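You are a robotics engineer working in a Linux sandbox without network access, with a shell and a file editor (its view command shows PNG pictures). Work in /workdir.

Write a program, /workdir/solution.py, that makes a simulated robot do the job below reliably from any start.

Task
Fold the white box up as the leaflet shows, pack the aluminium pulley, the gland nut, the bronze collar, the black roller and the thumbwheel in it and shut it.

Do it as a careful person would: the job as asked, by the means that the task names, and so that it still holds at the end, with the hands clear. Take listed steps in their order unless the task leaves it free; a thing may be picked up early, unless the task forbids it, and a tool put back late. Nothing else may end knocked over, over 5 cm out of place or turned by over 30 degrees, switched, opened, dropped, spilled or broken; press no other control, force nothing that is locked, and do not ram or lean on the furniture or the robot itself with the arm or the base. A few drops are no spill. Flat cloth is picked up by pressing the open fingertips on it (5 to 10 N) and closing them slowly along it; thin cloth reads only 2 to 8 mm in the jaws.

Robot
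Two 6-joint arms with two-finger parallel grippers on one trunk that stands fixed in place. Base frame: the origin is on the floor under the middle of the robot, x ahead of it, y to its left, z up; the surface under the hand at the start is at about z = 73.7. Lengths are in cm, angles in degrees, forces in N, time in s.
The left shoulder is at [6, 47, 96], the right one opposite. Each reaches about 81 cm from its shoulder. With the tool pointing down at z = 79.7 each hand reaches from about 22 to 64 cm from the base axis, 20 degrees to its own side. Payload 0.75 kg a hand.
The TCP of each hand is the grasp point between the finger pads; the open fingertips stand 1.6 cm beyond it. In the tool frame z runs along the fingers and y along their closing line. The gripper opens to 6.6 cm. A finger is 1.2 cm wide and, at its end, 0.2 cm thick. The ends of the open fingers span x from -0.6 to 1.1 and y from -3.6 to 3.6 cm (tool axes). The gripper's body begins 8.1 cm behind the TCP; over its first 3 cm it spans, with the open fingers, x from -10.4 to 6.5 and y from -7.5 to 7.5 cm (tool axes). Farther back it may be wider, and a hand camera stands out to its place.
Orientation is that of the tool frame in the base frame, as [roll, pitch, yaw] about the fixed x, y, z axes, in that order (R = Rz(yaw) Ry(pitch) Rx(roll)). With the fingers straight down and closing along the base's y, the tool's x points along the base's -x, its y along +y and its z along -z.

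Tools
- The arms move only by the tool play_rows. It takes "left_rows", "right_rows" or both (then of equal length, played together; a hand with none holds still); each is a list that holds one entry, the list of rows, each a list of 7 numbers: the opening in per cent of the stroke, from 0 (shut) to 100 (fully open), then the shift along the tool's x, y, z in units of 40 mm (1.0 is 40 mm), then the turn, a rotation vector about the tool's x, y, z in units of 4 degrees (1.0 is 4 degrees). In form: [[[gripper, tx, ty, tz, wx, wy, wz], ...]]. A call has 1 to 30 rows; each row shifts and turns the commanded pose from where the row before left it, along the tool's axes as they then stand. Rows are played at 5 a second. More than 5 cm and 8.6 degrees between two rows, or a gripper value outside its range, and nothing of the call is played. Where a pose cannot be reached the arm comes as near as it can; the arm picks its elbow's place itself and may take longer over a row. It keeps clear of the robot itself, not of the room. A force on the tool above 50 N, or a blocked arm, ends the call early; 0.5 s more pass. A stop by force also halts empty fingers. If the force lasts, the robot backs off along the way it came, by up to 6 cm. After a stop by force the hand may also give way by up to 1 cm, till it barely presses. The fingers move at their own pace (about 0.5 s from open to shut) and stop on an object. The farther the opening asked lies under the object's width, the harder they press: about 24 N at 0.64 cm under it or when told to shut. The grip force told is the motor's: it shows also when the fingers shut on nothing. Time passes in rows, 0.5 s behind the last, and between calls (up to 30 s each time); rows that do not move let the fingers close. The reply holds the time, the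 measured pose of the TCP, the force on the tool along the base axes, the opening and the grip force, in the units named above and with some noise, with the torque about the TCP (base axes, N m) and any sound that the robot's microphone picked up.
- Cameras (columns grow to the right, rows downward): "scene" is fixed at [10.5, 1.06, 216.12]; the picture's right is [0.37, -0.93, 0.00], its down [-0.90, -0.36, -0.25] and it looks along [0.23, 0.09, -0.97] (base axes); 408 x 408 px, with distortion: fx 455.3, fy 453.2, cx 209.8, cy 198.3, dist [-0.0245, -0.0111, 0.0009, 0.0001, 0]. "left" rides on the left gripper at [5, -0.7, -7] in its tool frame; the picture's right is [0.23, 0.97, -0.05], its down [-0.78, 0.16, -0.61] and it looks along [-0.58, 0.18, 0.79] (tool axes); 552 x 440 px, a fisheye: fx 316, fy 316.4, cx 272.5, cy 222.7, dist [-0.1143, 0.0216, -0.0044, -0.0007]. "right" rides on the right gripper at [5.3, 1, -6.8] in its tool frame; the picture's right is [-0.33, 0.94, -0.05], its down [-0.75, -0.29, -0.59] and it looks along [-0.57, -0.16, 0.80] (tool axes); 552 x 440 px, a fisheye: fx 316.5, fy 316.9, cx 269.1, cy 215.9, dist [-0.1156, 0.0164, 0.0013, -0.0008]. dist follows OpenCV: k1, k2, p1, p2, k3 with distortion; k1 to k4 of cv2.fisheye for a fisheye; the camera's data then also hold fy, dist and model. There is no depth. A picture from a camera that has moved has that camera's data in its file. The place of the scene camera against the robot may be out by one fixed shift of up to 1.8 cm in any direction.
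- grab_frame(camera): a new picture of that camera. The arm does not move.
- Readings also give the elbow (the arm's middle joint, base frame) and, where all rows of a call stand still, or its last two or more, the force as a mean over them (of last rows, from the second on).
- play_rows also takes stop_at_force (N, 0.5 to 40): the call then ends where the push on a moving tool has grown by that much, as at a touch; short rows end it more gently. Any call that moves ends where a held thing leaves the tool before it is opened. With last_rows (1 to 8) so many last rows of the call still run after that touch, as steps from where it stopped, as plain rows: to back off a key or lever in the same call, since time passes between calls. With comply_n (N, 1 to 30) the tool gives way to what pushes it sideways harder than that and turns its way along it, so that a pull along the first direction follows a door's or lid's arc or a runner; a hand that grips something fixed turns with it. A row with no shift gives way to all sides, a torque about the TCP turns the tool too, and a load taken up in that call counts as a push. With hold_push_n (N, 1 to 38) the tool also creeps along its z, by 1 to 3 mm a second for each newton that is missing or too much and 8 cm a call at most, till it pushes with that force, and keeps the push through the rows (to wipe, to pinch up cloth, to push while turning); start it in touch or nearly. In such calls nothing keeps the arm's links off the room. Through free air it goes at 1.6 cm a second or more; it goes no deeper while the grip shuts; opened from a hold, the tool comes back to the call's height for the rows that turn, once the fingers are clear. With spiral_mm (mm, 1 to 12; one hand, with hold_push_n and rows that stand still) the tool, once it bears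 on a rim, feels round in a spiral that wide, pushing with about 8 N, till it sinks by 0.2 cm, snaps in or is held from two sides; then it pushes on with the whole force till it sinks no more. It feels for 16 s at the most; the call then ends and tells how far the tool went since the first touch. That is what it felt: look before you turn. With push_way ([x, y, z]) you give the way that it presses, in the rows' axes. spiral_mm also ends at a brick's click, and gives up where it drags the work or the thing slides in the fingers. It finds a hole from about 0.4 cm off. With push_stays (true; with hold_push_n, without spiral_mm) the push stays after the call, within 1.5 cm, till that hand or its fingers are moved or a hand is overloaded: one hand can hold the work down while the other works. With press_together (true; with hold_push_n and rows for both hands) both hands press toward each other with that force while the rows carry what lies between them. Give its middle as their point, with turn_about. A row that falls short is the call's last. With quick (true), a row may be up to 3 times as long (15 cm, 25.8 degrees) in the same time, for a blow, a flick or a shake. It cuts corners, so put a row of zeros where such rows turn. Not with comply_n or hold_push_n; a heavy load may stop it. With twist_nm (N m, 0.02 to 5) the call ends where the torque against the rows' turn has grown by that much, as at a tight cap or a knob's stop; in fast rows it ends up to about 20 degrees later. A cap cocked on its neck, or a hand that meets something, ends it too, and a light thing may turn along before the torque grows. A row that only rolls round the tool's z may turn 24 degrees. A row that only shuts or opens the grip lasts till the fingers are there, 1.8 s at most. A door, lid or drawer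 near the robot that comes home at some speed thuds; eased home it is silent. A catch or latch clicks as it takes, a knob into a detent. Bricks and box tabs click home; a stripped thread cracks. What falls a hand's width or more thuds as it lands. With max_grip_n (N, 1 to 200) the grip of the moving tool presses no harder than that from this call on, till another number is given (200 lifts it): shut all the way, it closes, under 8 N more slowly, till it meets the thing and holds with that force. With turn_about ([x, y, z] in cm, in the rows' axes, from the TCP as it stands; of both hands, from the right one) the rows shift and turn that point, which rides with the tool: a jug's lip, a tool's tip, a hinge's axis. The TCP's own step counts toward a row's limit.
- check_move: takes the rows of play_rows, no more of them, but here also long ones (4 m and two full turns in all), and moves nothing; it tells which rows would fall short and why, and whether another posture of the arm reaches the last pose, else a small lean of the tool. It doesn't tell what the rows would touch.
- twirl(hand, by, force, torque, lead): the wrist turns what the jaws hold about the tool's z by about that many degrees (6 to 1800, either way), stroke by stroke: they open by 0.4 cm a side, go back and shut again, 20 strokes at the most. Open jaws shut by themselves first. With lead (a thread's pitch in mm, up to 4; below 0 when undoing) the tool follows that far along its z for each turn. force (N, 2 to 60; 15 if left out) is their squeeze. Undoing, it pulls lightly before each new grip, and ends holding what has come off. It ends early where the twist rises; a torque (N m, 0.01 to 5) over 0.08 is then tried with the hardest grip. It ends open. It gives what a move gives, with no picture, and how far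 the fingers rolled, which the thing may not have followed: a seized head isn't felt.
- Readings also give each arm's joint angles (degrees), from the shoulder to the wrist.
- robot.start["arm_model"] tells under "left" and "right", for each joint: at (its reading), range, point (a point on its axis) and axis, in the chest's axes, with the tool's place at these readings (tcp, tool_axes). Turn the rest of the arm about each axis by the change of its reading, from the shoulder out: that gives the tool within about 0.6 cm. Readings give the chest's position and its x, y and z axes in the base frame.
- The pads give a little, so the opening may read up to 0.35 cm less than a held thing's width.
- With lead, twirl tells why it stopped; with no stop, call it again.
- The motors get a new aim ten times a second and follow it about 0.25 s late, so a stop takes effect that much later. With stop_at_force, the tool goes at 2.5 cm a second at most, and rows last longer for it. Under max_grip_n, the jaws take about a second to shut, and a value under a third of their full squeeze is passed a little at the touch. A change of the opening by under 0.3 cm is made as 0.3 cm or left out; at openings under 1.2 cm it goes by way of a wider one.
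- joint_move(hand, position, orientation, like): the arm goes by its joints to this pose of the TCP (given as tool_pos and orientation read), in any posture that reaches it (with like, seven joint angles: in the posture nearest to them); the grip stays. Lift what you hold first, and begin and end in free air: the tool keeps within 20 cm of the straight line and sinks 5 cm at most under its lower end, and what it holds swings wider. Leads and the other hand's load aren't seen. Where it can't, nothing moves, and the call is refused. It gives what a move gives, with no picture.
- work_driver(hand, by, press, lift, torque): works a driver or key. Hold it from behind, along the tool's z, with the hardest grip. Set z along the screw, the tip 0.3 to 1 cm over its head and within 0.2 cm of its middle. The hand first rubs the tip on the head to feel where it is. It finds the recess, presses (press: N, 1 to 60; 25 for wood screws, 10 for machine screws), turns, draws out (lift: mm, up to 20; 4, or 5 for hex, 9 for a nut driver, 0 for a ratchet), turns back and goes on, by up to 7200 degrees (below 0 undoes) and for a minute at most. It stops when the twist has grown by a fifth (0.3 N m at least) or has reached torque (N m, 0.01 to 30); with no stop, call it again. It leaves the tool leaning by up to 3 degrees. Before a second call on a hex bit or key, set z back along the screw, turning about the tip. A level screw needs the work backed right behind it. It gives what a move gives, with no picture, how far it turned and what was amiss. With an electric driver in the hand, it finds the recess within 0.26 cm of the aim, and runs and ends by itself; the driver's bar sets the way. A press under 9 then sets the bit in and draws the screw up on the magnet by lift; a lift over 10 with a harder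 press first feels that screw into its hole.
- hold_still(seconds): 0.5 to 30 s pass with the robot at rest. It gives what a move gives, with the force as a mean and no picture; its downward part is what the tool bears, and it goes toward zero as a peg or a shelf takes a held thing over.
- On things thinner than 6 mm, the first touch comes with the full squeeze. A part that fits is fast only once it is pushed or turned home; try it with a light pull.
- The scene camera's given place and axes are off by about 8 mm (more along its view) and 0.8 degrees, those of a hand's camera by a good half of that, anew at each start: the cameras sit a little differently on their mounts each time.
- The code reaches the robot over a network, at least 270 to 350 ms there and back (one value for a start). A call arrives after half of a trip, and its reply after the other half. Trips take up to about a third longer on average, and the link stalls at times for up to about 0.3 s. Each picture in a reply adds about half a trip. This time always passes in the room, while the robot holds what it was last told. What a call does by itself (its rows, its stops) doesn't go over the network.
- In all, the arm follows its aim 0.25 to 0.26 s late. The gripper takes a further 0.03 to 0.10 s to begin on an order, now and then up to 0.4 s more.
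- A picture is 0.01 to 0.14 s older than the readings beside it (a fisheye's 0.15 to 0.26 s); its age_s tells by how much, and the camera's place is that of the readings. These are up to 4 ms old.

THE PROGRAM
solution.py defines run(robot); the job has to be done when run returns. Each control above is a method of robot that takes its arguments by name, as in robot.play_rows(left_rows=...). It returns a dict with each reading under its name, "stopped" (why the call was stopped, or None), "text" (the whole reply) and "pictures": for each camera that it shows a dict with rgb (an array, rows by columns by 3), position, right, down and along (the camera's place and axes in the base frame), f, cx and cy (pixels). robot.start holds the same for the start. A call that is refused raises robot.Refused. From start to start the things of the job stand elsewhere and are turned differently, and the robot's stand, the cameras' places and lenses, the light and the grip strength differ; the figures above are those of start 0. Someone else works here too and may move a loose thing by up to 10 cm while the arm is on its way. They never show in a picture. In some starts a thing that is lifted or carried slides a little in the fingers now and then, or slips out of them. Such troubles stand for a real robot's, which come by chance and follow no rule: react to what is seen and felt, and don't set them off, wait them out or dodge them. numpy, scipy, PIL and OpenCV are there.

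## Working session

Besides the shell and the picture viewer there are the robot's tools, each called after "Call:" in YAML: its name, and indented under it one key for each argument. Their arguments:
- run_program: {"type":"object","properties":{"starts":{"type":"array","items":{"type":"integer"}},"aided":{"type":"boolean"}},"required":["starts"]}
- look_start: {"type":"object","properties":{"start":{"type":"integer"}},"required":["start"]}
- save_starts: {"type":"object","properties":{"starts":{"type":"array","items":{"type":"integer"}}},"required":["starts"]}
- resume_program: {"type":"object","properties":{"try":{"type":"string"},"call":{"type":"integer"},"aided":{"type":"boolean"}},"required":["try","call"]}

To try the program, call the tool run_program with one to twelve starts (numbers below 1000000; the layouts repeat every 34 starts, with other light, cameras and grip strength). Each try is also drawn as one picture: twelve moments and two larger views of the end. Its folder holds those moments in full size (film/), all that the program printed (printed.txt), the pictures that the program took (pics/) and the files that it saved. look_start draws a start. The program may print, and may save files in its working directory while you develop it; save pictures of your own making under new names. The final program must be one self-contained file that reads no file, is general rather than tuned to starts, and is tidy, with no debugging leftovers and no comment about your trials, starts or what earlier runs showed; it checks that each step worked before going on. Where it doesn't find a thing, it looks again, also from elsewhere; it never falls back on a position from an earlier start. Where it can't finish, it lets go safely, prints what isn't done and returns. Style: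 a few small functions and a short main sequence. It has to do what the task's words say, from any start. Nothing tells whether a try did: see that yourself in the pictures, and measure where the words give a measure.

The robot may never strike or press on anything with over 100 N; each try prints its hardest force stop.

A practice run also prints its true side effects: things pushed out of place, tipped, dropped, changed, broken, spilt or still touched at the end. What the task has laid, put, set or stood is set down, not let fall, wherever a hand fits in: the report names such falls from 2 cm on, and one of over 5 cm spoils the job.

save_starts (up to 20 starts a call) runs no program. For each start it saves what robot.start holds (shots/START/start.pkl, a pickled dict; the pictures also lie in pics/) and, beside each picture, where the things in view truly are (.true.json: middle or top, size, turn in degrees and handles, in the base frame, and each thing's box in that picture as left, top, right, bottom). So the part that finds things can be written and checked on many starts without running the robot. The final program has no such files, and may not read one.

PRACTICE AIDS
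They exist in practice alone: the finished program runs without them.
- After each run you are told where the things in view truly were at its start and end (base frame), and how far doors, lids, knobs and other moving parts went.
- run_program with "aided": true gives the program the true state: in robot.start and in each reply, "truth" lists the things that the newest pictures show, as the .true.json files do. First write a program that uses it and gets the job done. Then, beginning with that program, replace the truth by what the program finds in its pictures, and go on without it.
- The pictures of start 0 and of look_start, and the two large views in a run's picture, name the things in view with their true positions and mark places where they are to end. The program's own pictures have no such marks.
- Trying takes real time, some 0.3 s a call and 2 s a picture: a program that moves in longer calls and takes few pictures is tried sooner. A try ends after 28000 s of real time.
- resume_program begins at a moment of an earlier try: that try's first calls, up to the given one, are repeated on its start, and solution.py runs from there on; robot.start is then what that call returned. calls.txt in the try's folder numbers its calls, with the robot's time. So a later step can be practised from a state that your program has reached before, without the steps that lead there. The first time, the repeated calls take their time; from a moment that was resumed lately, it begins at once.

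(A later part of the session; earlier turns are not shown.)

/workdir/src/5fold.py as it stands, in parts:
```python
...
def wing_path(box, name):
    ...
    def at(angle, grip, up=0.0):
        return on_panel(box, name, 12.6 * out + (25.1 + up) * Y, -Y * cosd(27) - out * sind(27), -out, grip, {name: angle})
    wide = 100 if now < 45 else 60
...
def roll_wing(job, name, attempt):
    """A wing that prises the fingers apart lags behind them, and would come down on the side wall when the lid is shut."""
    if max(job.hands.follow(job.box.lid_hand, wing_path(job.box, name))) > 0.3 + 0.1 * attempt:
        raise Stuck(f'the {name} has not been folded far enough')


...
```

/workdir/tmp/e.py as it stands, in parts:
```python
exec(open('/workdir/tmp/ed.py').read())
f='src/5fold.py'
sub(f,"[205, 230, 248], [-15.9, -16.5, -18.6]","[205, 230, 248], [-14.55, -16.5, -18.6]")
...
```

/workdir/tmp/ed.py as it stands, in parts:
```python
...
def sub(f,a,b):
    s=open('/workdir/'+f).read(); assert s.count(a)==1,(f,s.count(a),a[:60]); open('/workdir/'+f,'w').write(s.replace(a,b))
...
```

```bash
cd /workdir && cat src/6pack.py
```

```text
# ---- Packing, and the job as a whole ----

PACKING_TILT = 18
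# A thin flange at a part's foot gives a poor hold, so the fingers stay above it.
FLANGE = {'bronze collar': 0.4}
# Each new attempt at a fold presses a little harder, up to the hardest one.
ATTEMPTS, HARDEST_ATTEMPT = 7, 4


def grasp_pose(spot, heading, tilt, height=0.0):
    """Fingers on both sides of a part at a spot, leaning toward a heading."""
    way = X * cosd(heading) + Y * sind(heading)
    return dict(tip=spot + (height + 0.35 + 0.49 * abs(sind(tilt))) * Z + 0.8 * sind(tilt) * way, R=frame(leaning(way, tilt), -way))


def heading_of(way):
    return np.degrees(np.arctan2(way[1], way[0]))


def best_heading(job, hand, name, spot, tilt):
    """The heading at which the open hand has room round a part at a spot on the table, or None."""
    others = [(job.box.points(), 0.5)] + [([at + Z], PARTS[other][0] + 0.3) for other, at in job.parts.items() if other != name]

    def room(heading):
        path = [grasp_pose(spot, heading, tilt, height) for height in (0, 4, 9)]
        return min(1.5, *job.room(hand, path), *[gap(balls(path), other) for other in others])
    heading = max(heading_of(outward(hand, spot)) + np.array(sorted(range(-90, 91, 15), key=abs)), key=room)
    return heading if room(heading) > 0.2 else None


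def carry_path(job, source, target, tilt):
    """Up from one grasp (spot and heading), just over whatever of the box lies between, and down to another."""
    line, points = np.linspace(np.r_[source], np.r_[target], 16), job.box.points()
    tops = (points[:, 2] - 3 * np.maximum(cdist(line[:, :2], points[:, :2]) - 9, 0)).max(axis=1, initial=job.ground)
    return ([grasp_pose(*source, tilt)] + [grasp_pose(p[:3], p[3], tilt, top + 3 - p[2]) for p, top in zip(line, tops)]
            + [grasp_pose(*target, tilt, 1.5), grasp_pose(*target, tilt)])


def move_part(job, hand, name, path):
    """Carry a part along a path; if the hand is stopped on the way, it goes back with the part."""
    hands, arm = job.hands, job.hands.arm[hand]
    path = [to | dict(tip=to['tip'] + FLANGE.get(name, 0) * Z) for to in path]
    first, last = (to | dict(tip=to['tip'] + 9 * Z, grip=100) for to in (path[0], path[-1]))
    hands.run_path(hand, [first, path[0] | dict(grip=100, pause=0), path[0] | dict(grip=0, pause=0.8)])
    try:
        if not -0.6 < arm.width - 2 * PARTS[name][0] < 1.3:
            raise Stuck(f'the {name} is not well between the fingers')
        hands.follow(hand, path[1:-1] + [path[-1] | dict(grip=0, pause=0.4)], step=2.5)
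        if arm.pose()[0][2] - arm.goal[0][2] > PART_HEIGHT + 0.5:
            raise Stuck(f'the {name} does not come down in its place')
    except Stuck:
        if arm.width > 1:
            hands.run_path(hand, path[cdist([arm.pose()[0]], [to['tip'] for to in path[:-2]]).argmin()::-1])
            hands.open(hand)
        raise
    finally:
        job.parts[name] = np.r_[arm.pose()[0][:2], job.ground]
    hands.move(hand, grip=min(100, (arm.width + 1.1) / 0.066), wait=4)
    hands.move(hand, tip=last['tip'])


def work_area(job, plans):
    """The ground that the box and the low parts of the hands will sweep in some plans, each with its folds."""
    box, points = job.box, []
    for plan, result in plans:
        place = best_place(job, box, plan, result)
        points += [box.moved(p).points() for p in np.linspace(box.place(), place, 3)]
        middles, radii = balls(sum(plan(box.moved(place)).values(), []))
        points.append(middles[middles[:, 2] - radii < job.ground + 3])
        box = box.moved(place, result)
    return Area(np.concatenate(points))


def set_aside(job, _, name, area):
    """Put a part down within easy reach and well clear of an area."""
    spot = job.find_part(name)
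    hand, spots = nearer_hand(spot), level(job.ground, GRID[::4, ::4]).reshape(-1, 3)
    apart = cdist(spots, [SHOULDER[hand] * [1, 1, 0.77]] + [at for other, at in job.parts.items() if other != name])
    spots = spots[(job.table.inside(spots) > 4.5) & (job.leaflet.gap(spots) > 7) & (apart.min(axis=1) > 7.5)
                  & (apart[:, 0] < 61) & (spots[:, 0] > 27)]
    spots = spots[np.argsort(np.maximum(area.inside(spots), -12) + 0.05 * np.linalg.norm(spots - spot, axis=1))]
    for tilt in (PACKING_TILT, 5, 30, -10, 42, -25):
        heading = best_heading(job, hand, name, spot, tilt)
        for target in spots[:40 * (heading is not None)]:
            end = best_heading(job, hand, name, target, tilt)
            if end is not None and min(job.room(hand, path := carry_path(job, (spot, heading), (target, end), tilt))) > 0.2:
                move_part(job, hand, name, path)
                return job.hands.park(hand)
    raise Stuck(f'the {name} cannot be taken where it lies')


def make_room(job, attempt, plans):
    """Set parts aside and slide the box till the first of the plans can be carried out."""
    if attempt:
        job.look(plans[0][1])
    for _ in range(6):
        area, margin = work_area(job, plans[:1]), 4.5 + 0.2 * np.ptp(job.box.points()[:, 2])
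        in_way = [name for name, spot in job.parts.items() if name not in job.done and area.inside([spot]) > -margin]
        for name in in_way:
            persist(job, set_aside, name, work_area(job, plans))
        place = best_place(job, job.box, *plans[0])
        if np.all(place == job.box.place()):
            return
        slide_box(job, place)
        job.look()


def persist(job, action, *details):
    """Try action(job, attempt, ...) again, from parked hands, when it gets stuck."""
    for attempt in range(ATTEMPTS):
        try:
            return action(job, attempt, *details)
        except (Stuck, job.robot.Refused):
            log('   STUCK', sys.exc_info()[1])  # dev
            job.hands.retreat()
            if attempt == ATTEMPTS - 1:
                raise


def seat(box, hand, name):
    return box.at([*PARTS[name][3], HALF_CARD]), heading_of(box.axes() @ toward_box(box, hand))


def packing_paths(box):
    return {hand: [grasp_pose(*seat(box, hand, name), PACKING_TILT, height) for name in PARTS
                   for height in (0, 19 if hand == box.lid_hand else 10)] for hand in SIDE}


def put_in_box(job, attempt, name, spot):
    """Carry a part from a spot to its seat, by way of an easier spot if need be, and see that it is there."""
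    if best_heading(job, nearer_hand(spot), name, spot, PACKING_TILT) is None:
        if job.box.holds(spot):
            return
        set_aside(job, attempt, name, Area(job.box.points()))
        spot = job.find_part(name)
    hand = nearer_hand(spot)
    heading = best_heading(job, hand, name, spot, PACKING_TILT)
    if heading is None:
        raise Stuck(f'the {name} cannot be taken where it lies')
    path = carry_path(job, (spot, heading), seat(job.box, hand, name), PACKING_TILT)
    move_part(job, hand, name, path)
    job.hands.play({hand: [path[-3]]})
    job.hands.park(hand)
    seen = find_parts(job.look(), job.box.middle, (10, 10), 0.2)
    if name not in seen or not job.box.holds(seen[name]):
        raise Stuck(f'the {name} does not show in the box')


def pack(job, attempt, name):
    """A part that left the fingers inside the box and shows nowhere else is taken to be hidden in it."""
    if attempt:
        job.look()
    let_go_inside = attempt and name in job.parts and job.box.holds(job.parts[name])
    try:
        spot = job.find_part(name)
        if np.linalg.norm(spot - job.box.at([*PARTS[name][3], 0])) > 1.5:
            put_in_box(job, attempt, name, spot)
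    except Unseen:
        if not let_go_inside:
            raise
    job.done.add(name)


def plan_of(step):
    return functools.partial(step_paths, step), step.result


def fold(job, attempt, step, *later):
    """Do a step of the leaflet. It gets stuck unless the fingers feel the card come along."""
    hands, hand = job.hands, worker(step, job.box)
    make_room(job, attempt, [plan_of(s) for s in (step, *later)])
    hands.run_path(OTHER[hand], step.hold(job.box, OTHER[hand]))
    job.glance(hand)
    hands.go(hand, step.path(job.box, step.name)[0])
    if step.work:
        step.work(job, step.name, min(attempt, HARDEST_ATTEMPT))
    else:
        hands.follow(hand, step.path(job.box, step.name))
    hands.park(hand)
    hands.let_go(OTHER[hand])
    job.box.fold |= step.result
    job.look(step.result if step is SHUT else ())
    if step is SHUT and sum(job.box.fold[name] for name in step.result) < 168:
        raise Stuck('the lid does not stay shut')
    job.done.add(step.name)


def run(robot):
    job, steps = Job(robot), FOLDS + [SHUT]
    try:
        persist(job, Job.survey)
        for i in range(len(FOLDS)):
            persist(job, fold, *steps[i:])
        persist(job, make_room, [(packing_paths, {}), plan_of(SHUT)])
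        for name in PARTS:
            persist(job, pack, name)
        persist(job, fold, SHUT)
    except (Stuck, robot.Refused) as trouble:
        left = [name for name in (*(step.name for step in FOLDS), *PARTS, SHUT.name) if name not in job.done]
        print(f'Stopped because {trouble}. Not folded, packed or shut: {", ".join(left)}.')
```

```bash
cd /workdir && cat src/1arm.py
```

```text
"""Fold the white mailer box up, pack the five parts in it and shut it.

The hands' cameras find the flat blank, the leaflet and the parts, and the blank's outline calibrates both arms. For each fold
one hand holds the card down while the other works; the box is first slid, and parts are set aside, till both hands have room.
Lengths are in cm, forces in N, and angles in degrees except for joint angles and yaws, which are in radians.
"""
import contextlib
import copy
import functools
from collections import namedtuple

import cv2
import numpy as np
from scipy.optimize import least_squares
from scipy.spatial import ConvexHull
from scipy.spatial.distance import cdist
from scipy.spatial.transform import Rotation as Rot

# ---- The arms ----

X, Y, Z = np.eye(3)
SIDE = {'left': 1.0, 'right': -1.0}
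OTHER = {'left': 'right', 'right': 'left'}
SHOULDER = {hand: np.array([6, 47 * s, 96]) for hand, s in SIDE.items()}
UPPER_ARM, FOREARM, WRIST_TO_TCP = np.array([5.955, 0.0, 30.0]), 30.0, 19.97
TIP = np.array([0.27, 0.0, 1.58])
TOOL_AXES = np.array([[0, 0, 1.0], [0, 1, 0], [-1, 0, 0]])
JOINT_RANGE = np.radians([[-170, 170], [-100, 67], [20, 174], [-170, 170], [8, 122], [-171, 171]])
STIFFNESS = np.array([80.0, 350, 280, 65, 120, 20])
FRICTION = np.radians([0.25, 0.2, 0.45, 0.08, 0.15, 0.3])
LOAD_FRICTION = np.radians([0, 0.072, 0, 0, 0, 0])
# A joint that is asked for more than this counts as blocked.
MOST_TORQUE = STIFFNESS * np.radians(6.6)
# Balls (middle in tool axes from the fingertips, radius) that cover the open gripper and its cameras.
HAND = np.array([(x, s * y, z, r) for x, y, z, r in [(0, 3.4, -0.5, 0.5), (-0.1, 3.8, -2, 0.9), (-0.3, 4.2, -4, 1.3),
                                                     (-0.5, 5.2, -8, 2.2), (0, 5.4, -11.2, 2.2)] for s in (1, -1)]
                + [(4.8, 0, -9.2, 1.8), (-8, 0, -11.8, 3), (-4, 0, -13.5, 3), (0, 0, -15, 4), (0, 0, -21.5, 4.5)])


def unit(v):
    return np.asarray(v, float) / np.linalg.norm(v)


def sind(a):
    return np.sin(np.radians(a))


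def cosd(a):
    return np.cos(np.radians(a))


def turn(axis, angle):
    """Rotation matrix about a unit axis by an angle in radians."""
    k = np.array([[0, -axis[2], axis[1]], [axis[2], 0, -axis[0]], [-axis[1], axis[0], 0]])
    return np.eye(3) + np.sin(angle) * k + (1 - np.cos(angle)) * k @ k


def rotvec(R):
    return Rot.from_matrix(R).as_rotvec()


def rotmat(v):
    return Rot.from_rotvec(v).as_matrix()


def frame(z, x):
    """Tool orientation with the fingers along z and the camera's side toward x."""
    z = unit(z)
    x = unit(x - z * np.dot(x, z))
    return np.column_stack([x, np.cross(z, x), z])


def chain(hand, q):
    """Joint axes, points on them, fingertip position and tool orientation."""
    s = -SIDE[hand]
    waist = turn(Z, s * q[0])
    shoulder = SHOULDER[hand]
    elbow = shoulder + waist @ turn(Y, q[1]) @ UPPER_ARM
    fore = waist @ turn(Y, q[1] + q[2] - np.pi / 2) @ turn(X, s * q[3])
    wrist = elbow + fore[:, 0] * FOREARM
    R = fore @ turn(Y, q[4]) @ turn(X, s * q[5]) @ TOOL_AXES
    axes = np.array([s * Z, waist[:, 1], waist[:, 1], s * fore[:, 0], fore[:, 1], s * R[:, 2]])
    return axes, np.array([shoulder, shoulder, elbow, wrist, wrist, wrist]), wrist + R @ (WRIST_TO_TCP * Z + TIP), R


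def wrist_from_shoulder(hand, tip, R):
    return tip - R @ (WRIST_TO_TCP * Z + TIP) - SHOULDER[hand]


def solve_joints(hand, tip, R):
    """Joint angles that put the fingertips at a pose, or point the stretched arm at it."""
    s, w = -SIDE[hand], wrist_from_shoulder(hand, tip, R)
    upper, bend = np.linalg.norm(UPPER_ARM), np.arctan2(UPPER_ARM[0], UPPER_ARM[2])
    d = np.clip(np.linalg.norm(w), 1, upper + FOREARM - 0.01)
    lift = np.arccos((upper ** 2 + d ** 2 - FOREARM ** 2) / (2 * upper * d))
    elbow = np.pi - np.arccos((upper ** 2 + FOREARM ** 2 - d ** 2) / (2 * upper * FOREARM))
    arm = [s * np.arctan2(w[1], w[0]), np.arccos(unit(w)[2]) - lift - bend, elbow + bend]
    M = (turn(Z, s * arm[0]) @ turn(Y, arm[1] + arm[2] - np.pi / 2)).T @ R @ TOOL_AXES.T
    return np.array(arm + [s * np.arctan2(M[1, 0], -M[2, 0]), np.arccos(np.clip(M[0, 0], -1, 1)),
                           s * np.arctan2(M[0, 1], M[0, 2])])


def gravity_torque(hand, q):
    axes, points, tip, R = chain(hand, q)
    shoulder, elbow, wrist = points[1:4]
    torque = np.zeros(6)
    for joints, mass, place in ((2, 0.79, 0.31 * shoulder + 0.69 * elbow), (3, 0.73, 0.38 * elbow + 0.62 * wrist),
                                (6, 0.72, tip + R @ [-1.9, 0, -12.0])):
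        torque[:joints] += np.sum(axes * np.cross(place - points, -0.0981 * mass * Z), axis=1)[:joints]
    return torque


def balls(path):
    return np.concatenate([to['tip'] + HAND[:, :3] @ to['R'].T for to in path]), np.tile(HAND[:, 3], len(path))


def gap(these, those):
    """The least distance between two sets of balls."""
    return (cdist(these[0], those[0]) - np.reshape(these[1], (-1, 1)) - those[1]).min()


class Arm:
    """One arm: its readings, its commanded pose and its calibration."""

    def __init__(self, hand, reading):
        self.hand = hand
        self.adjust(np.zeros(11))
        self.lean, self.push, self.grip = np.zeros(6), np.zeros(3), 100.0
        self.read(reading)
        self.command = chain(hand, self.q)[2:]
        self.aim = self.q.copy()
        self.goal = self.pose()

    def adjust(self, errors):
        """Set the joints' offsets and the base's tilt and shift, each in units of its usual size."""
        self.offset = errors[:6] * np.radians([0.6, 0.5, 0.5, 2.5, 2, 2.5])
        self.tilt = rotmat(np.radians([*errors[6:8], 0]) * 0.25)
        self.shift = errors[8:] * 0.3 + SHOULDER[self.hand] - self.tilt @ SHOULDER[self.hand]

    def read(self, reading):
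        h = self.hand
        q = np.radians(np.delete(reading[h + '_joint angles'], 2))
        seen = Rot.from_euler('xyz', reading[h + '_orientation'], degrees=True).as_matrix()
        axes, points, tip, R = chain(h, q)
        A = np.vstack([np.cross(axes, tip - points).T * 0.06, axes.T, np.eye(6)])
        b = np.r_[(reading[h + '_tool_pos'] + seen @ TIP - tip) * 0.06, rotvec(seen @ R.T), np.zeros(6)]
        self.q = q + np.linalg.lstsq(A, b, rcond=None)[0]
        self.width, self.force = reading[h + '_width'], np.array(reading[h + '_ft_force'])

    def pose(self, q=None):
        tip, R = chain(self.hand, (self.q if q is None else q) + self.offset)[2:]
        return self.tilt @ tip + self.shift, self.tilt @ R

    def ideal(self, tip, R, **_):
        return self.hand, (tip - self.shift) @ self.tilt, self.tilt.T @ R

    def joints_for(self, tip, R):
        q = solve_joints(*self.ideal(tip, R)) - self.offset
        if np.any(q < JOINT_RANGE[:, 0]) or np.any(q > JOINT_RANGE[:, 1]):
            raise Stuck(f'the {self.hand} hand cannot reach {np.round(tip, 1)}')
        return q

    def slack(self, path):
        """How much reach, joint travel and waist torque is left along a path, in cm (4 degrees or 0.2 N m count as one)."""
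        q = np.unwrap([solve_joints(*self.ideal(**to)) - self.offset for to in path], axis=0)
        q -= 2 * np.pi * np.round(q.mean(axis=0) / (2 * np.pi))
        reach = max(np.linalg.norm(wrist_from_shoulder(*self.ideal(**to))) for to in path)
        travel = np.minimum(q.min(axis=0) - JOINT_RANGE[:, 0], JOINT_RANGE[:, 1] - q.max(axis=0))
        twist = max(abs(np.cross(to['tip'] - SHOULDER[self.hand], to.get('push', Z))[2]) for to in path) / 100
        return np.r_[59.3 - reach, np.degrees(travel) / 4, (MOST_TORQUE[0] - twist) / 0.2]

    def give(self, way):
        """How far the tips yield along a direction, in cm for each newton."""
        axes, points, tip, _ = chain(self.hand, self.q)
        return np.sum((np.cross(axes, tip - points) @ way) ** 2 / STIFFNESS) / 100

    def rows_to(self, tip, R, grip, push):
        """Rows that bring the true fingertips to a pose, allowing for sag, friction and a wanted push."""
        q = self.joints_for(tip, R)
        self.lean = np.clip(self.lean + (q - self.aim) / np.radians(0.06), -1, 1)
        self.aim, self.goal, self.grip, self.push = q, (tip, R), grip, push
        axes, points = chain(self.hand, q)[:2]
        weight, torque = gravity_torque(self.hand, q), np.cross(axes, tip - points) @ push / 100
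        q = q + (torque / max(1, *np.abs(torque) / MOST_TORQUE) - weight) / STIFFNESS
        q = q + self.lean * (FRICTION + LOAD_FRICTION * np.abs(weight))
        (p0, R0), (p1, R1) = self.command, chain(self.hand, q)[2:]
        self.command = p1, R1
        shift, spin = p1 - R1 @ TIP - p0 + R0 @ TIP, rotvec(R0.T @ R1)
        n = int(max(np.linalg.norm(shift) / 4.8, np.linalg.norm(spin) / np.radians(8.4))) + 1
        return [[float(v) for v in (grip, *(shift @ R0 @ rotmat(spin * i / n) / n / 4), *(np.degrees(spin) / n / 4))]
                for i in range(n)]


class Stuck(Exception):
    """A step cannot be carried out."""


class Unseen(Stuck):
    """A thing shows in none of the pictures."""


class Hands:
    """Both arms. free_air(points) tells how far some points are from everything but the hands."""

    def __init__(self, robot, free_air):
        self.robot, self.free_air = robot, free_air
        self.arm = {h: Arm(h, robot.start) for h in SIDE}
        self.reply, self.clicks = robot.start, 0

    def take(self, reply):
        self.reply = reply
        self.clicks += str(reply.get('heard')).count('click')
        for arm in self.arm.values():
            arm.read(reply)
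        dev_reply(self, reply)  # dev
        if reply['stopped']:
            raise Stuck(reply['stopped'])

    def crowding(self, hand, start, end):
        """How close a swing between two sets of joint angles comes to anything, and how far it sinks, summed along it."""
        arm, (tip, R) = self.arm[hand], self.arm[OTHER[hand]].goal
        path = [dict(zip(('tip', 'R'), arm.pose(q))) for q in np.linspace(start, end, int(10 * np.abs(end - start).max()) + 2)]
        (points, radii), other = balls(path), balls([dict(tip=tip, R=R)])
        gaps = np.minimum(self.free_air(points), (cdist(points, other[0]) - other[1]).min(axis=1)) - radii
        heights = np.array([to['tip'][2] for to in path])
        gaps = np.minimum(gaps.reshape(len(path), -1).min(axis=1), heights - min(heights[[0, -1]]) + 6)
        return np.maximum(2.5 - gaps, 0).sum()

    def swing(self, hand, aim):
        arm = self.arm[hand]
        q = aim - gravity_torque(hand, aim) / STIFFNESS
        tip, R = chain(hand, q)[2:]
        for _ in range(4):
            with contextlib.suppress(self.robot.Refused):
                reply = self.robot.joint_move(hand=hand, position=(tip - R @ TIP).tolist(),
                                              orientation=Rot.from_matrix(R).as_euler('xyz', degrees=True).tolist(),
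                                              like=np.insert(np.degrees(q), 2, 0).tolist())
                arm.lean = np.sign(aim - arm.aim)
                arm.command, arm.aim, arm.goal, arm.push = (tip, R), aim, arm.pose(aim), 0 * Z
                return self.take(reply)
        raise Stuck(f'the {hand} arm finds no way to {np.round(tip, 1)}')

    def go(self, hand, to):
        """Swing by the joints through free air to a waypoint, with the shoulder raised on the way where that is needed."""
        start, end = self.arm[hand].q, self.arm[hand].joints_for(to['tip'], to['R'])
        ways = [[end]] + [[start + t * (end - start) - [0, lift, 0, 0, 0, 0] for t in stops] + [end]
                          for lift in (0.2, 0.45) for stops in ([0.5], [0], [1], [0, 1])]

        def cost(way):
            return sum(3 + self.crowding(hand, a, b) for a, b in zip([start] + way, way))
        dev_way(hand, to, ways, cost)  # dev
        for aim in ways[0] if cost(ways[0]) < 6 else min(ways, key=cost):
            self.swing(hand, aim)

    def park(self, hand):
        rest = np.array([28, 44 * SIDE[hand], 104.0])
        if not np.allclose(self.arm[hand].goal[0], rest):
            self.go(hand, dict(tip=rest, R=frame(-Z, -X)))

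    def play(self, paths, step=2.5, wait=0):
        """Run each hand through its waypoints (dicts of tip, R, grip, push), both hands in step."""
        rows = {h: [] for h in paths}
        for points in zip(*paths.values()):
            legs, n = {}, 1
            for h, to in zip(paths, points):
                arm = self.arm[h]
                p, R = arm.goal
                shift, spin = to.get('tip', p) - p, rotvec(R.T @ to.get('R', R))
                legs[h] = p, shift, R, spin, to.get('grip', arm.grip), arm.push, to.get('push', arm.push) - arm.push
                n = max(n, np.linalg.norm(shift) / step, np.linalg.norm(spin) / np.radians(7), np.linalg.norm(legs[h][-1]) / 4)
            for t in np.linspace(0, 1, int(np.ceil(n)) + 1)[1:]:
                for h, (p, shift, R, spin, grip, push, more) in legs.items():
                    rows[h] += self.arm[h].rows_to(p + t * shift, R @ rotmat(t * spin), grip, push + t * more)
                for h in rows:
                    rows[h] += [[rows[h][-1][0]] + [0.0] * 6] * (max(map(len, rows.values())) - len(rows[h]))
        for h in rows:
            rows[h] += [[rows[h][-1][0]] + [0.0] * 6] * wait
        for i in range(0, max(map(len, rows.values())), 30):
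            self.take(self.robot.play_rows(**{h + '_rows': [rows[h][i:i + 30]] for h in rows}))

    def move(self, hand, step=2.5, wait=0, **to):
        self.play({hand: [to]}, step, wait)

    def follow(self, hand, path, step=1.5):
        """Play a path. A waypoint may name a pause in seconds; shut fingers have to hold something then. Tells its widths."""
        ends, widths = sorted({i + 1 for i, to in enumerate(path) if 'pause' in to} | {len(path)}), []
        for start, end in zip([0] + ends, ends):
            last = path[end - 1]
            self.play({hand: path[start:end]}, step, wait=round(5 * last.get('pause', 0)))
            if 'pause' in last and last['grip'] == 0:
                widths.append(self.arm[hand].width)
                if widths[-1] < 0.1:
                    raise Stuck(f'the {hand} hand holds nothing')
        return widths

    def run_path(self, hand, path, step=2.5):
        self.go(hand, path[0])
        self.follow(hand, path, step)

    def open(self, hand):
        """Open the fingers and let the arm come to rest."""
        self.arm[hand].grip = 100
        self.take(self.robot.play_rows(**{hand + '_rows': [[[100] + [0] * 6] * 3]}))

    def let_go(self, *which):
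        tips = {hand: self.arm[hand].pose()[0] for hand in which}
        self.play({hand: [dict(push=0 * Z, tip=tip), dict(tip=tip + 10 * Z)] for hand, tip in tips.items()})

    def retreat(self):
        """Open both hands where they are, draw them back and park them."""
        for hand, arm in sorted(self.arm.items(), key=lambda item: -item[1].push[2]):
            tip, R = arm.pose()
            if tip[2] < 100:
                with contextlib.suppress(Stuck):
                    if arm.width < 3:
                        self.open(hand)
                for way in (4 * Z + 2 * unit(SHOULDER[hand] - tip) - 5 * R[:, 2], 8 * Z, 8 * Z + 4 * unit(tip - SHOULDER[hand])):
                    with contextlib.suppress(Stuck):
                        self.go(hand, dict(tip=tip + way, R=R))
                        break
            with contextlib.suppress(Stuck):
                self.park(hand)
```

```bash
cd /workdir && cat src/2box.py src/4job.py; cat mky.py tmp/wl.sh tmp/wing.py tmp/fr.sh tmp/ed.py
```

```text
# ---- The box ----

def mirrored(half):
    return half + [(-x, y) for x, y in half[::-1]]


def rim(corners, step=3):
    """Points round a polygon, at most a step apart."""
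    return np.concatenate([np.linspace(a, b, int(np.linalg.norm(b - a) / step) + 1, endpoint=False)
                           for a, b in zip(np.array(corners), np.roll(corners, -1, axis=0))])


# The blank in cm from the middle of its floor, x away from the robot and y toward the lid.
# Each panel: its parent, a point on its crease, the way from the crease outward, its outline.
PANELS = {
    'floor': (None, None, None, mirrored([(10.15, -8.15), (10.15, 8.15)])),
    'front wall': ('floor', (0, -8.15), -Y, mirrored([(10.3, -13.25), (10.3, -8.15)])),
    'wall top': ('front wall', (0, -13.25), -Y, mirrored([(10.0, -13.93), (10.0, -13.25)])),
    'inner wall': ('wall top', (0, -13.93), -Y, mirrored(
        [(4.0, -18.85), (4.1, -19.1), (7.3, -19.1), (7.4, -18.85), (9.7, -18.85), (9.95, -13.93)])),
    'back wall': ('floor', (0, 8.15), Y, mirrored([(10.15, 8.15), (10.15, 13.26)])),
    'lid': ('back wall', (0, 13.26), Y, mirrored([(9.8, 13.26), (9.8, 28.58)])),
    'flap': ('lid', (0, 28.58), Y, mirrored([(9.2, 28.58), (8.2, 32.8)])),
}
for name, s in (('near', -1), ('far', 1)):
    PANELS[name + ' side'] = ('floor', (10.15 * s, 0), s * X, [
        (s * x, y) for x, y in [(10.15, -7.83), (15.27, -7.83), (15.27, 7.83), (10.15, 7.83)]])
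    PANELS[name + ' front ear'] = (name + ' side', (12.7 * s, -7.83), -Y, [
        (s * x, y) for x, y in [(10.4, -13.7), (14.1, -13.7), (15.1, -11.9), (15.1, -7.83), (10.4, -7.83)]])
    PANELS[name + ' back ear'] = (name + ' side', (12.7 * s, 7.83), Y, [
        (s * x, y) for x, y in [(10.4, 7.83), (15.1, 7.83), (15.1, 11.8), (14.1, 13.55), (10.4, 13.55)]])
    PANELS[name + ' wing'] = ('lid', (9.7 * s, 22.3), s * X, [
        (s * x, y) for x, y in [(9.7, 13.7), (11.5, 14.6), (13, 16.25), (14.1, 18.55), (14.1, 26.3), (9.7, 27.8)]])
OUTLINE = mirrored([
    (4.0, -18.85), (4.1, -19.1), (7.3, -19.1), (7.4, -18.85), (9.7, -18.85), (9.95, -13.7), (14.1, -13.7), (15.1, -11.9),
    (15.1, -7.83), (15.27, -7.83), (15.27, 7.83), (15.1, 7.83), (15.1, 11.8), (14.1, 13.55), (9.7, 13.55), (11.5, 14.6),
    (13, 16.25), (14.1, 18.55), (14.1, 26.3), (9.7, 27.8), (9.7, 28.58), (9.2, 28.58), (8.2, 32.8)])
HALF_CARD = 0.15
RIMS = {name: rim([(x, y, 0) for x, y in panel[3]]) for name, panel in PANELS.items()}
CUTS = {name: points[cdist(points[:, :2], rim(OUTLINE, 0.1)).min(axis=1) < 0.1]
        for name in PANELS for points in [rim(RIMS[name], 0.7)]}


class Box:
    """Where the blank lies and how far each of its creases is folded, in degrees."""

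    def __init__(self, middle, yaw):
        self.middle, self.yaw = np.array(middle, float), yaw
        self.way = 1.0 if np.cos(yaw) > 0 else -1.0
        self.lid_hand, self.front_hand = list(SIDE)[::int(self.way)]
        self.fold = {name: 0.0 for name in PANELS}

    def axes(self):
        return turn(Z, self.yaw) * [self.way, 1, 1]

    def at(self, point):
        return self.middle + np.asarray(point) @ self.axes().T

    def local(self, point):
        return (point - self.middle) @ self.axes()

    def holds(self, point):
        return np.all(np.abs(self.local(point)[:2]) < [9.5, 7.2])

    def folded(self, name, flat, **fold):
        """Points of a panel, given as they lie in the flat blank, in the floor's axes."""
        parent, crease, out, _ = PANELS[name]
        if parent is None:
            return np.asarray(flat, float)
        crease, angle = np.array([*crease, 0]), np.radians(fold.get(name, self.fold[name]))
        return self.folded(parent, crease + (flat - crease) @ turn((out[1], -out[0], 0), angle).T, **fold)

    def faces(self):
        """For each panel: points round its rim, and its normal."""
        for name, rim in RIMS.items():
            points = self.at(self.folded(name, np.r_[rim, [rim[0] + Z]]))
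            yield points[:-1], points[-1] - points[0]

    def points(self):
        return np.concatenate([points for points, _ in self.faces()])

    def cuts(self):
        """Points along the card's cut edges."""
        return self.at(np.concatenate([self.folded(name, points) for name, points in CUTS.items()]))

    def place(self):
        return np.array([*self.middle[:2], self.yaw])

    def moved(self, place, fold=()):
        """The same box at another place (x, y, yaw), with some folds changed."""
        box = copy.copy(self)
        box.middle, box.yaw, box.fold = np.array([*place[:2], self.middle[2]]), place[2], self.fold | dict(fold)
        return box


# ---- Finding things and finding room ----

# First views of the table: the fingertips' x and y, and how far the fingers lean ahead and inward.
SURVEY = [(28, 46, -3, 0), (42, 44, 15, 0), (40, 18, 28, 10), (33, 15, 6, 12), (29, 14, -8, 8)]


def stand_gap(points):
    return ((points - [STAND_EDGE, 0, STAND_TOP]) @ np.array([X, unit([0.15, 0, 1])]).T).max(axis=1)


def leaning(way, tilt):
    return way * sind(tilt) - Z * cosd(tilt)


def outward(hand, point):
    return unit((point - SHOULDER[hand]) * [1, 1, 0])


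def nearer_hand(point):
    return 'left' if point[1] > 0 else 'right'


class Job:
    """The hands, and what their cameras have found of the box, the parts, the table and the leaflet."""

    def __init__(self, robot):
        self.robot, self.hands, self.done = robot, Hands(robot, self.free_air), set()
        self.box = self.leaflet = self.table = self.ground = self.parts = None
        self.camera = {hand: Camera(arm, self.picture(hand)) for hand, arm in self.hands.arm.items()}

    def picture(self, hand):
        return self.robot.grab_frame(camera=hand)['pictures'][hand]

    def snap(self, hand, to):
        self.hands.go(hand, to)
        self.hands.open(hand)
        return self.camera[hand].view(self.picture(hand))

    def room(self, hand, path):
        """What a path has left, in cm, from each of the arm's limits, from the leaflet and from the robot's stand."""
        points, radii = balls(path)
        return [*self.hands.arm[hand].slack(path), (self.leaflet.gap(points) - radii).min(), (stand_gap(points) - radii).min()]

    def free_air(self, points):
        gaps = [stand_gap(points)]
        if self.leaflet:
            gaps += [self.leaflet.gap(points), cdist(points, self.box.points()).min(axis=1), points[:, 2] - self.box.middle[2] - 2]
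        return np.min(gaps, axis=0)

    def survey_views(self, shift=0):
        views = {}
        for hand, s in SIDE.items():
            self.hands.park(OTHER[hand])
            views[hand] = [self.snap(hand, dict(tip=np.array([x, s * (y + shift), 106.0]),
                                                R=frame([sind(ahead), -s * sind(inward), -1], -X)))
                           for x, y, ahead, inward in SURVEY]
            self.hands.park(hand)
        return views

    def close_poses(self, hand, count=6):
        """Poses that look at the blank from close by, with the arm's joints as different as they can be."""
        chance, arm, camera, poses = np.random.default_rng(0), self.hands.arm[hand], self.camera[hand], []
        for x, y, swing, tilt, roll in chance.uniform([-4, -5, -1, 5, -2.3], [4, 18, 1, 55, 2.3], (500, 5)):
            target = self.box.at([x, y, 0])
            way = turn(Z, swing) @ outward(hand, target)
            R = frame(leaning(way, tilt), -way) @ turn(Z, roll)
            to = dict(tip=target - R @ (28 * camera.aim + camera.mount.place), R=R)
            if to['tip'][2] > target[2] + 11 and min(self.room(hand, [to])) > 3 and self.leaflet.gap(to['tip'][None]) > 18:
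                poses.append((arm.joints_for(**to), to))
        chosen = poses[:1]
        while len(chosen) < min(count, len(poses)):
            chosen.append(max(poses, key=lambda pose: min(np.linalg.norm(pose[0] - q) for q, _ in chosen)))
        return [to for _, to in sorted(chosen, key=lambda pose: pose[0][5])]

    def study(self, views):
        for hand, own in views.items():
            if self.camera[hand].learn(own) < 0.7:
                raise Stuck(f'the {hand} camera does not show its fingers')
        return [self.camera[hand].read(view) for hand, own in views.items() for view in own]

    def survey(self, attempt):
        """Find everything on the table, and calibrate the arms against the flat blank."""
        taken, arms = self.survey_views(2 * attempt), self.hands.arm.values()
        views = self.study(taken)
        self.box = find_blank(views, 74)
        errors = calibrate(arms, views, self.box, np.zeros(22), (40, 30, 20, 12, 6, 3))
        self.leaflet = Leaflet(views, self.box)
        for hand in SIDE:
            taken[hand] = taken[hand] + [self.snap(hand, to) for to in self.close_poses(hand)]
            self.hands.park(hand)
        calibrate(arms, self.study(taken), self.box, errors, (30, 15, 8, 4, 3, 3))
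        self.leaflet, self.table = Leaflet(views, self.box), find_table(views, self.box)
        self.ground = self.box.middle[2] - HALF_CARD
        self.parts = find_parts(views, [48, 0, self.ground], (30, 62), 0.2)

    def lookout(self, hand, target, height):
        """The steepest view of a point from a height for which the hand has room."""
        camera, (tip, R) = self.camera[hand], self.hands.arm[OTHER[hand]].goal
        others = balls([dict(tip=tip, R=R)]), (self.box.points(), 0)

        def pose(tilt):
            R = frame(leaning(outward(hand, target), tilt), -X)
            sight = R @ camera.aim
            return dict(tip=target + sight * height / sight[2] - R @ camera.mount.place, R=R)
        return max(map(pose, range(0, 50, 5)),
                   key=lambda to: min(2, *self.room(hand, [to]), *[gap(balls([to]), other) - 4 for other in others]))

    def view_of(self, hand, target, height):
        return self.camera[hand].read(self.snap(hand, self.lookout(hand, target, height)))

    def view_of_box(self, hand):
        return self.view_of(hand, self.box.at([0, 12 if hand == self.box.lid_hand else -2, 0]), 41)

    def look(self, hoped=()):
        """Find the box again with both hands' cameras, and how far some folds have come that were hoped for."""
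        views = []
        for hand in SIDE:
            self.hands.park(OTHER[hand])
            views.append(self.view_of_box(hand))
            self.hands.park(hand)
        loose = [name for name in ('back wall', 'lid') if self.box.fold[name]]
        guesses = [{name: share * hoped[name] for name in hoped} for share in (1, 0.6, 0.3) if hoped] + [{}]
        fits = [track(views, self.leaflet, self.box.moved(self.box.place(), guess), loose, hoped) for guess in guesses]
        self.box = max(fits, key=lambda fit: fit[1])[0]
        return views

    def glance(self, hand):
        """Find the box again while the other hand holds it."""
        before = self.box.middle
        self.box = track([self.view_of_box(hand)], self.leaflet, self.box)[0]
        if np.linalg.norm(self.box.middle - before) > 1.5:
            raise Stuck('the box has moved')

    def find_part(self, name):
        """Look at a part from close by; if it is not where it was, look over the whole table."""
        for shift in (0, 5, 10):
            if name in self.parts:
                spot = self.parts.pop(name)
                self.hands.park(OTHER[nearer_hand(spot)])
                self.parts |= find_parts([self.view_of(nearer_hand(spot), spot, 27)], spot, (12, 12), 0.28)
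                if name in self.parts:
                    return self.parts[name]
            views = [self.camera[hand].read(view) for hand, own in self.survey_views(shift).items() for view in own]
            self.parts |= find_parts(views, [48, 0, self.ground], (30, 62), 0.2)
        raise Unseen(f'the {name} is not to be seen')


def best_place(job, box, plan, result):
    """The nearest place with room for the paths of plan(box) and for the box, before and after it is folded as in result."""
    shapes = box.local(np.array([box.points(), box.moved(box.place(), result).points()]))
    nearest = np.where(shapes[..., 2].max(axis=0) > 1, STAND_EDGE, STAND_EDGE - 6)
    on_table = [[-9.5 if result.get('lid', 0) > 80 else -4, y, 0] for y in (-6, 8)]

    def room(place):
        trial = box.moved(place)
        points = trial.at(shapes)
        return np.r_[np.ravel([job.room(*work) for work in plan(trial).items()]), job.leaflet.gap(points[0]).min(),
                     (points[..., 0] - nearest).min(), job.table.inside(trial.at(on_table))]

    def settle(first):
        def cramp(d):
            left = room(here + d * scale)
            return np.r_[np.minimum(left - 2.2, 0), 3 * np.minimum(left - 0.8, 0), 0.04 * d]
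        place = here + least_squares(cramp, first, ftol=0.01, x_scale=5).x * scale
        return place, room(place).min()
    here, scale = box.place(), np.array([1, 1, 0.05])
    best = here, room(here).min()
    for first in ([0, 0, 0], [0, -10, 6], [0, 10, -6], [0, -10, -6], [0, 10, 6]):
        if best[1] < 0.9:
            found = settle(first)
            best = found if found[1] > best[1] + 0.3 else best
    DEV['room'] = room(best[0])  # dev
    return best[0]


def toward_box(box, hand):
    return -Y if hand == box.lid_hand else Y


def waypoint(box, point, z, x, grip=100, finger=0 * X, push=0 * X):
    """Puts the lowest corner of the fingertips, or of the pad on the side `finger`, at a point of the box."""
    A = box.axes()
    R = frame(A @ z, A @ x)
    corner = -0.49 * np.clip(R[2, 0] * 5, -1, 1) * R[:, 0] + np.sign(R[:, 1] @ A @ finger) * 0.033 * grip * R[:, 1]
    return dict(tip=box.at(point) - corner, R=R, grip=grip, push=A @ push)


def hold_path(box, hand, spot, force=33):
    """Down from above until the fingertips press on a spot of the blank; steeper and wider between upright walls."""
    walled = box.fold['front wall'] > 45 and hand == box.front_hand
    distance = np.linalg.norm((box.at([*spot, 0]) - SHOULDER[hand])[:2])
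    way, tilt = toward_box(box, hand), min(20 if walled else 38, np.interp(distance, [35, 54], [0, 38]))
    return [waypoint(box, [*spot, z], leaning(way, tilt), -way, grip=100 if walled else 50, push=-f * Z)
            for z, f in ((10, 0), (0.7, 0), (HALF_CARD, force))]
# mky.py EXPERIMENT_FILE STEP RUN:START... : dev build that goes on from the program's own state before a step (no truth needed)
import sys,pickle,base64,zlib,subprocess,numpy as np
D=[]
for s in sys.argv[3:]:
    d='/workdir/runs/%s_start%s'%tuple(s.split(':')); t=[float(l.split()[1]) for l in open(d+'/log.txt') if 'STEP '+sys.argv[2] in l][0]
    f=open(d+'/looks.pkl','rb'); first=l=pickle.load(f)
    while float(l['t'])<=t: last=l; l=pickle.load(f)
    for c in first['camera'].values(): c['clear']=c['clear'].astype(np.uint8)
    D.append(dict(state=last['state'],camera=first['camera']))
blob=base64.b85encode(zlib.compress(pickle.dumps(D)))
open('/workdir/tmp/blob.py','w').write(f'''
import base64, zlib
SAVED = pickle.loads(zlib.decompress(base64.b85decode({blob!r})))
def revive(o):
    if isinstance(o, dict):
        d = {{k: revive(v) for k, v in o.items() if k != '__class__'}}
        if '__class__' in o: c = globals()[o['__class__']]; x = c.__new__(c); x.__dict__.update(d); return x
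        return d
    return type(o)(revive(v) for v in o) if isinstance(o, (list, tuple)) else o
def restore(robot):
    job = Job(robot)
    l = min(revive(SAVED), key=lambda l: sum(np.abs(np.subtract(c.mount.focal + c.mount.centre, job.camera[h].mount.focal + job.camera[h].mount.centre)).sum() for h, c in l['camera'].items()))
    job.__dict__.update(l['state'])
    for h, c in l['camera'].items():
        a = job.hands.arm[h]; a.offset, a.tilt, a.shift = c.arm.offset, c.arm.tilt, c.arm.shift; a.goal = a.pose(); c.arm = a; c.clear = c.clear.astype(np.float32)
    job.camera = l['camera']; DEV['H'] = job.hands; DEV['box'] = job.box
    return job
def run(robot):
    try: experiment(restore(robot))
    except Exception: log('## CRASH', traceback.format_exc()); print(traceback.format_exc()[-120:])
    log('###', clock(), 'END')
''')
subprocess.run(['/workdir/mk.sh','tmp/blob.py',sys.argv[1]])
for d in $(ls -d runs/* | tail -${1:-1}); do echo $d; sed 's/box=([^)]*)//; s/ e\[[^]]*\] F\[[^]]*\]//g' $d/log.txt | grep -v '^##\|w6\.' | grep 'STUCK\|[LR]w=' | cut -c1-100; done
import sys,glob,pickle,numpy as np
def load(p):
    f=open(p,'rb'); R=[]
    while True:
        try: R.append(pickle.load(f))
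        except EOFError: return R
for run in sys.argv[1:]:
  for d in sorted(glob.glob(f'/workdir/runs/{run}_start*')):
    L=open(d+'/log.txt').read().split('\n'); R=load(d+'/rec.pkl')
    S=[(float(l.split()[1]),l.split('STEP ')[1]) for l in L if ' STEP ' in l]+[(1e9,'')]
    out=[]
    for (a,n),(b,_) in zip(S,S[1:]):
        if 'wing' in n:
            rs=[r for r in R if a<r['t']<=b]
            for h in ('left','right'):
                idx=[i for i,r in enumerate(rs) if r[h]['w']<1 and r[h]['pose'][0][2]>80]
                if len(idx)>=3: out.append(n[0]+' '+'/'.join(f"{rs[i][h]['w']*100:.0f}" for i in idx)+f" g{rs[idx[-1]][h]['gf']:.0f}"+''.join(f" {k}{max(r['truth'][k] for r in rs):.0f}>{rs[-1]['truth'][k]:.0f}" for k in('Lw','Rw') if k in rs[-1]['truth'] and abs(rs[-1]['truth'][k]-rs[0]['truth'][k])>2))
    print(d[-12:].replace('_start',':'),'; '.join(out),end=' | ')
python tmp/roll.py $@ | sed 's/ [0-9.]*,-0.[0-9]@40[^ ]*//g' | cut -c1-600; python tmp/roll2.py $@ | sed 's/ -*[0-9.]*@[^ ]*//g' | cut -c1-300; python tmp/lat.py $@
import re
def sub(f,a,b):
    s=open('/workdir/'+f).read(); assert s.count(a)==1,(f,s.count(a),a[:60]); open('/workdir/'+f,'w').write(s.replace(a,b))
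def redef(f,name,new):
    s=open('/workdir/'+f).read(); m=re.search(r'^( *)(def|class) '+name+r'\b.*?\n(?=\n*(?:\Z|(?!\1 ) *\S))',s,re.M|re.S); assert m,name
    open('/workdir/'+f,'w').write(s[:m.start()]+(new.strip('\n')+'\n' if new else '')+(s[m.end():] if new else s[m.end():].lstrip('\n')))
```

```bash
cd /workdir/tmp && cat > e1.py <<'E'
from ed import *
sub('src/5fold.py','12.6 * out + (25.1 + up) * Y','12.8 * out + (25.25 + up) * Y')
sub('src/5fold.py','> 0.3 + 0.1 * attempt','> 0.35 + 0.1 * attempt')
E
python e1.py; cd ..; cat dev/y13.py dev/y11.py; python mky.py dev/y13.py 'far wing' 101:188 064:164; python tmp/wing.py 101; echo; python tmp/wing.py 064
```

```text
def experiment(job):
    S = FOLDS + [SHUT]
    persist(job, fold, *S[8:])
    persist(job, fold, *S[9:])
def experiment(job):
    persist(job, fold, *(FOLDS + [SHUT])[6:])
101:179  | 101:181  | 101:182 f 19/20/20 g29; n 19/20/22 g29 | 101:183  | 101:184 f 17/20/20 g33; n 20/20/20 g33 | 101:185 f 17/20/20 g33; n 20/20/20 g33 | 101:186 f 20/20/20 g33; n 17/20/20 g34 | 101:187 f 19/21/27 g26; n 19/19/21 g26 | 101:188 f 19/27/46 g21; n 19/23/23 g21 | 101:189 f 20/21/22 g24; n 20/20/22 g24 | 101:190 f 19/19/20 g32; n 19/19/20 g34 | 101:192 f 18/18/21 g33; n 18/18/21 g33 | 
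064:136 f 20/23/28 g27; n 20/20/23 g26 | 064:137 f 19/22/24 g26; n 19/19/24 g26 | 064:138 f 21/22/22 g21; n 20/21/24 g21 | 064:139 f 20/22/29 g26; n 22/22/22 g26 | 064:140 f 20/20/20 g32; n 18/20/20 g32 | 064:141 f 20/20/20 g31; n 20/20/20 g31 | 064:142 f 17/20/20 g33; n 17/20/20 g33 | 064:143 f 17/20/20 g33; n 17/20/20 g33 | 064:144 f 19/19/22 g32; n 19/19/19 g33 | 064:145 f 19/19/19 g33; n 19/19/22 g33 | 064:159 f 21/23/37 g21; n 21/23/23 g21 | 064:164 f 19/26/50 g20; n 22/22/22 g20 | 
```

Call:
resume_program:
  try: "064_start164"
  call: 491
  aided: true

```text
start 164: the program ran to its end; ended at 1225 s after 82 calls; force stops 0; side effects: none; picture: runs/106_start164/film.png
truly, at the start (base frame, cm): white box middle [37.4, 3.2, 73.5], turned 35.0 degrees; aluminium pulley middle [31.1, 38.6, 74.3], turned -122.0 degrees; white box inside top [37.3, 3.3, 73.7], turned 35.0 degrees; gland nut middle [39.9, 38.4, 74.3], turned 97.0 degrees; bronze collar middle [26.8, -18.7, 74.4], turned 15.0 degrees; black roller middle [34.0, -29.8, 74.3], turned 106.0 degrees; thumbwheel middle [57.3, -29.4, 74.2], turned 80.0 degrees; white box left front ear middle [33.2, -12.9, 73.5], turned to -0.0 degrees (shut 90.0, open 0.0); white box left side middle [27.0, -4.1, 73.5], turned to 0.0 degrees (shut 90.0, open 0.0); white box back wall middle [31.2, 11.9, 73.5], turned to -0.0 degrees (shut 90.0, open 0.0); white box front wall middle [43.6, -5.6, 73.5], turned to -0.0 degrees (shut 90.0, open 0.0); white box wall top middle [45.2, -8.0, 73.5], turned to -0.0 degrees (shut 90.0, open 0.0); white box lid middle [25.3, 20.3, 73.5], turned to -0.0 degrees (shut 90.0, open 0.0); white box inner wall middle [46.9, -10.3, 73.5], turned to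 -0.0 degrees (shut 90.0, open 0.0); white box right back ear middle [41.6, 19.2, 73.5], turned to 0.0 degrees (shut 90.0, open 0.0); white box right lid wing middle [34.7, 27.3, 73.5], turned to 0.0 degrees (shut 90.0, open 0.0)
truly, at the end (base frame, cm): white box middle [41.6, -1.8, 73.5], turned 7.0 degrees; aluminium pulley middle [48.0, 47.7, 74.3], turned -58.0 degrees; white box inside top [41.6, -1.7, 73.7], turned 7.0 degrees; gland nut middle [53.7, 41.7, 74.3], turned 142.0 degrees; bronze collar middle [42.0, -42.3, 74.4], turned -99.0 degrees; black roller middle [33.8, -42.2, 74.3], turned 84.0 degrees; thumbwheel middle [57.3, -29.4, 74.2], turned 80.0 degrees; white box lid flap middle [38.9, 21.1, 90.0], turned to -3.8 degrees (shut 90.0, open 0.0); white box left lid wing middle [30.1, 12.7, 83.7], turned to 89.6 degrees (shut 90.0, open 0.0); white box lid middle [39.6, 15.2, 82.2], turned to 22.7 degrees (shut 90.0, open 0.0); white box right lid wing middle [49.4, 15.0, 83.7], turned to 89.6 degrees (shut 90.0, open 0.0)
truly, parts that move: white box left front ear turns from 90 (shut) to 0 (open) degrees: -0 at the start, -0 to 89.6 on the way, 89.6 at the end; white box left side turns from 90 (shut) to 0 (open) degrees: 0 at the start, 0 to 88.7 on the way, 88.7 at the end; white box back wall turns from 90 (shut) to 0 (open) degrees: -0 at the start, -0 to 37.7 on the way, 30.5 at the end; white box front wall turns from 90 (shut) to 0 (open) degrees: -0 at the start, -0 to 89.5 on the way, 89.5 at the end; white box wall top turns from 90 (shut) to 0 (open) degrees: -0 at the start, -0 to 79.7 on the way, 79.7 at the end; white box lid turns from 90 (shut) to 0 (open) degrees: -0 at the start, -0 to 33.5 on the way, 22.7 at the end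; white box inner wall turns from 90 (shut) to 0 (open) degrees: -0 at the start, -0 to 99.4 on the way, 99.4 at the end; white box right back ear turns from 90 (shut) to 0 (open) degrees: 0 at the start, 0 to 84.9 on the way, 84.8 at the end
```

Call:
resume_program:
  try: "101_start188"
  call: 383
  aided: true

```text
start 188: the program ran to its end; ended at 910 s after 46 calls; force stops 0; side effects: none; picture: runs/107_start188/film.png
truly, at the start (base frame, cm): white box middle [45.5, -8.2, 73.6], turned 14.0 degrees; aluminium pulley middle [49.2, 44.7, 74.3], turned 139.0 degrees; white box inside top [45.4, -8.1, 73.7], turned 14.0 degrees; gland nut middle [52.0, -40.8, 74.3], turned -177.0 degrees; bronze collar middle [54.2, 23.1, 74.4], turned 169.0 degrees; black roller middle [43.3, -37.9, 74.3], turned -145.0 degrees; thumbwheel middle [52.8, -28.3, 74.3], turned 140.0 degrees; white box left lid wing middle [29.1, 9.7, 73.6], turned to 0.0 degrees (shut 90.0, open 0.0); white box left front ear middle [35.6, -21.7, 73.6], turned to -0.0 degrees (shut 90.0, open 0.0); white box lid middle [40.6, 12.1, 73.6], turned to 0.0 degrees (shut 90.0, open 0.0); white box left back ear middle [30.6, -0.8, 73.6], turned to 0.0 degrees (shut 90.0, open 0.0); white box back wall middle [42.9, 2.2, 73.6], turned to -0.0 degrees (shut 90.0, open 0.0); white box left side middle [33.1, -11.2, 73.6], turned to 0.0 degrees (shut 90.0, open 0.0); white box front wall middle [48.0, -18.7, 73.6], turned to -0.0 degrees (shut 90.0, open 0.0); white box wall top middle [48.6, -21.5, 73.6], turned to -0.0 degrees (shut 90.0, open 0.0); white box lid flap middle [38.3, 21.6, 73.6], turned to 0.0 degrees (shut 90.0, open 0.0)
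truly, at the end (base frame, cm): white box middle [34.9, 2.5, 73.6], turned 3.0 degrees; aluminium pulley middle [49.2, 44.7, 74.3], turned 139.0 degrees; white box inside top [34.8, 2.7, 73.7], turned 3.0 degrees; gland nut middle [52.0, -40.8, 74.3], turned -177.0 degrees; bronze collar middle [59.1, 35.0, 74.4], turned 137.0 degrees; black roller middle [43.3, -37.9, 74.3], turned -145.0 degrees; thumbwheel middle [60.1, -37.3, 74.3], turned 53.0 degrees; white box lid flap middle [33.8, 23.9, 91.3], turned to -0.1 degrees (shut 90.0, open 0.0); white box lid middle [34.1, 18.8, 83.0], turned to 24.0 degrees (shut 90.0, open 0.0); white box left lid wing middle [24.5, 16.9, 84.3], turned to 89.7 degrees (shut 90.0, open 0.0); white box right lid wing middle [43.8, 17.8, 84.3], turned to 89.8 degrees (shut 90.0, open 0.0); white box back wall middle [34.4, 12.8, 75.0], turned to 34.6 degrees (shut 90.0, open 0.0)
truly, parts that move: white box left lid wing turns from 90 (shut) to 0 (open) degrees: 0 at the start, 0 to 152.6 on the way, 89.7 at the end; white box left front ear turns from 90 (shut) to 0 (open) degrees: -0 at the start, -0 to -0 on the way, -0 at the end; white box lid turns from 90 (shut) to 0 (open) degrees: 0 at the start, 0 to 26.2 on the way, 24 at the end; white box left back ear turns from 90 (shut) to 0 (open) degrees: 0 at the start, 0 to 86 on the way, 85.8 at the end; white box back wall turns from 90 (shut) to 0 (open) degrees: -0 at the start, -0 to 36.7 on the way, 34.6 at the end; white box left side turns from 90 (shut) to 0 (open) degrees: 0 at the start, 0 to 90.1 on the way, 90 at the end; white box front wall turns from 90 (shut) to 0 (open) degrees: -0 at the start, -0 to 89.4 on the way, 89.4 at the end; white box wall top turns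 from 90 (shut) to 0 (open) degrees: -0 at the start, -0 to 90 on the way, 90 at the end
```

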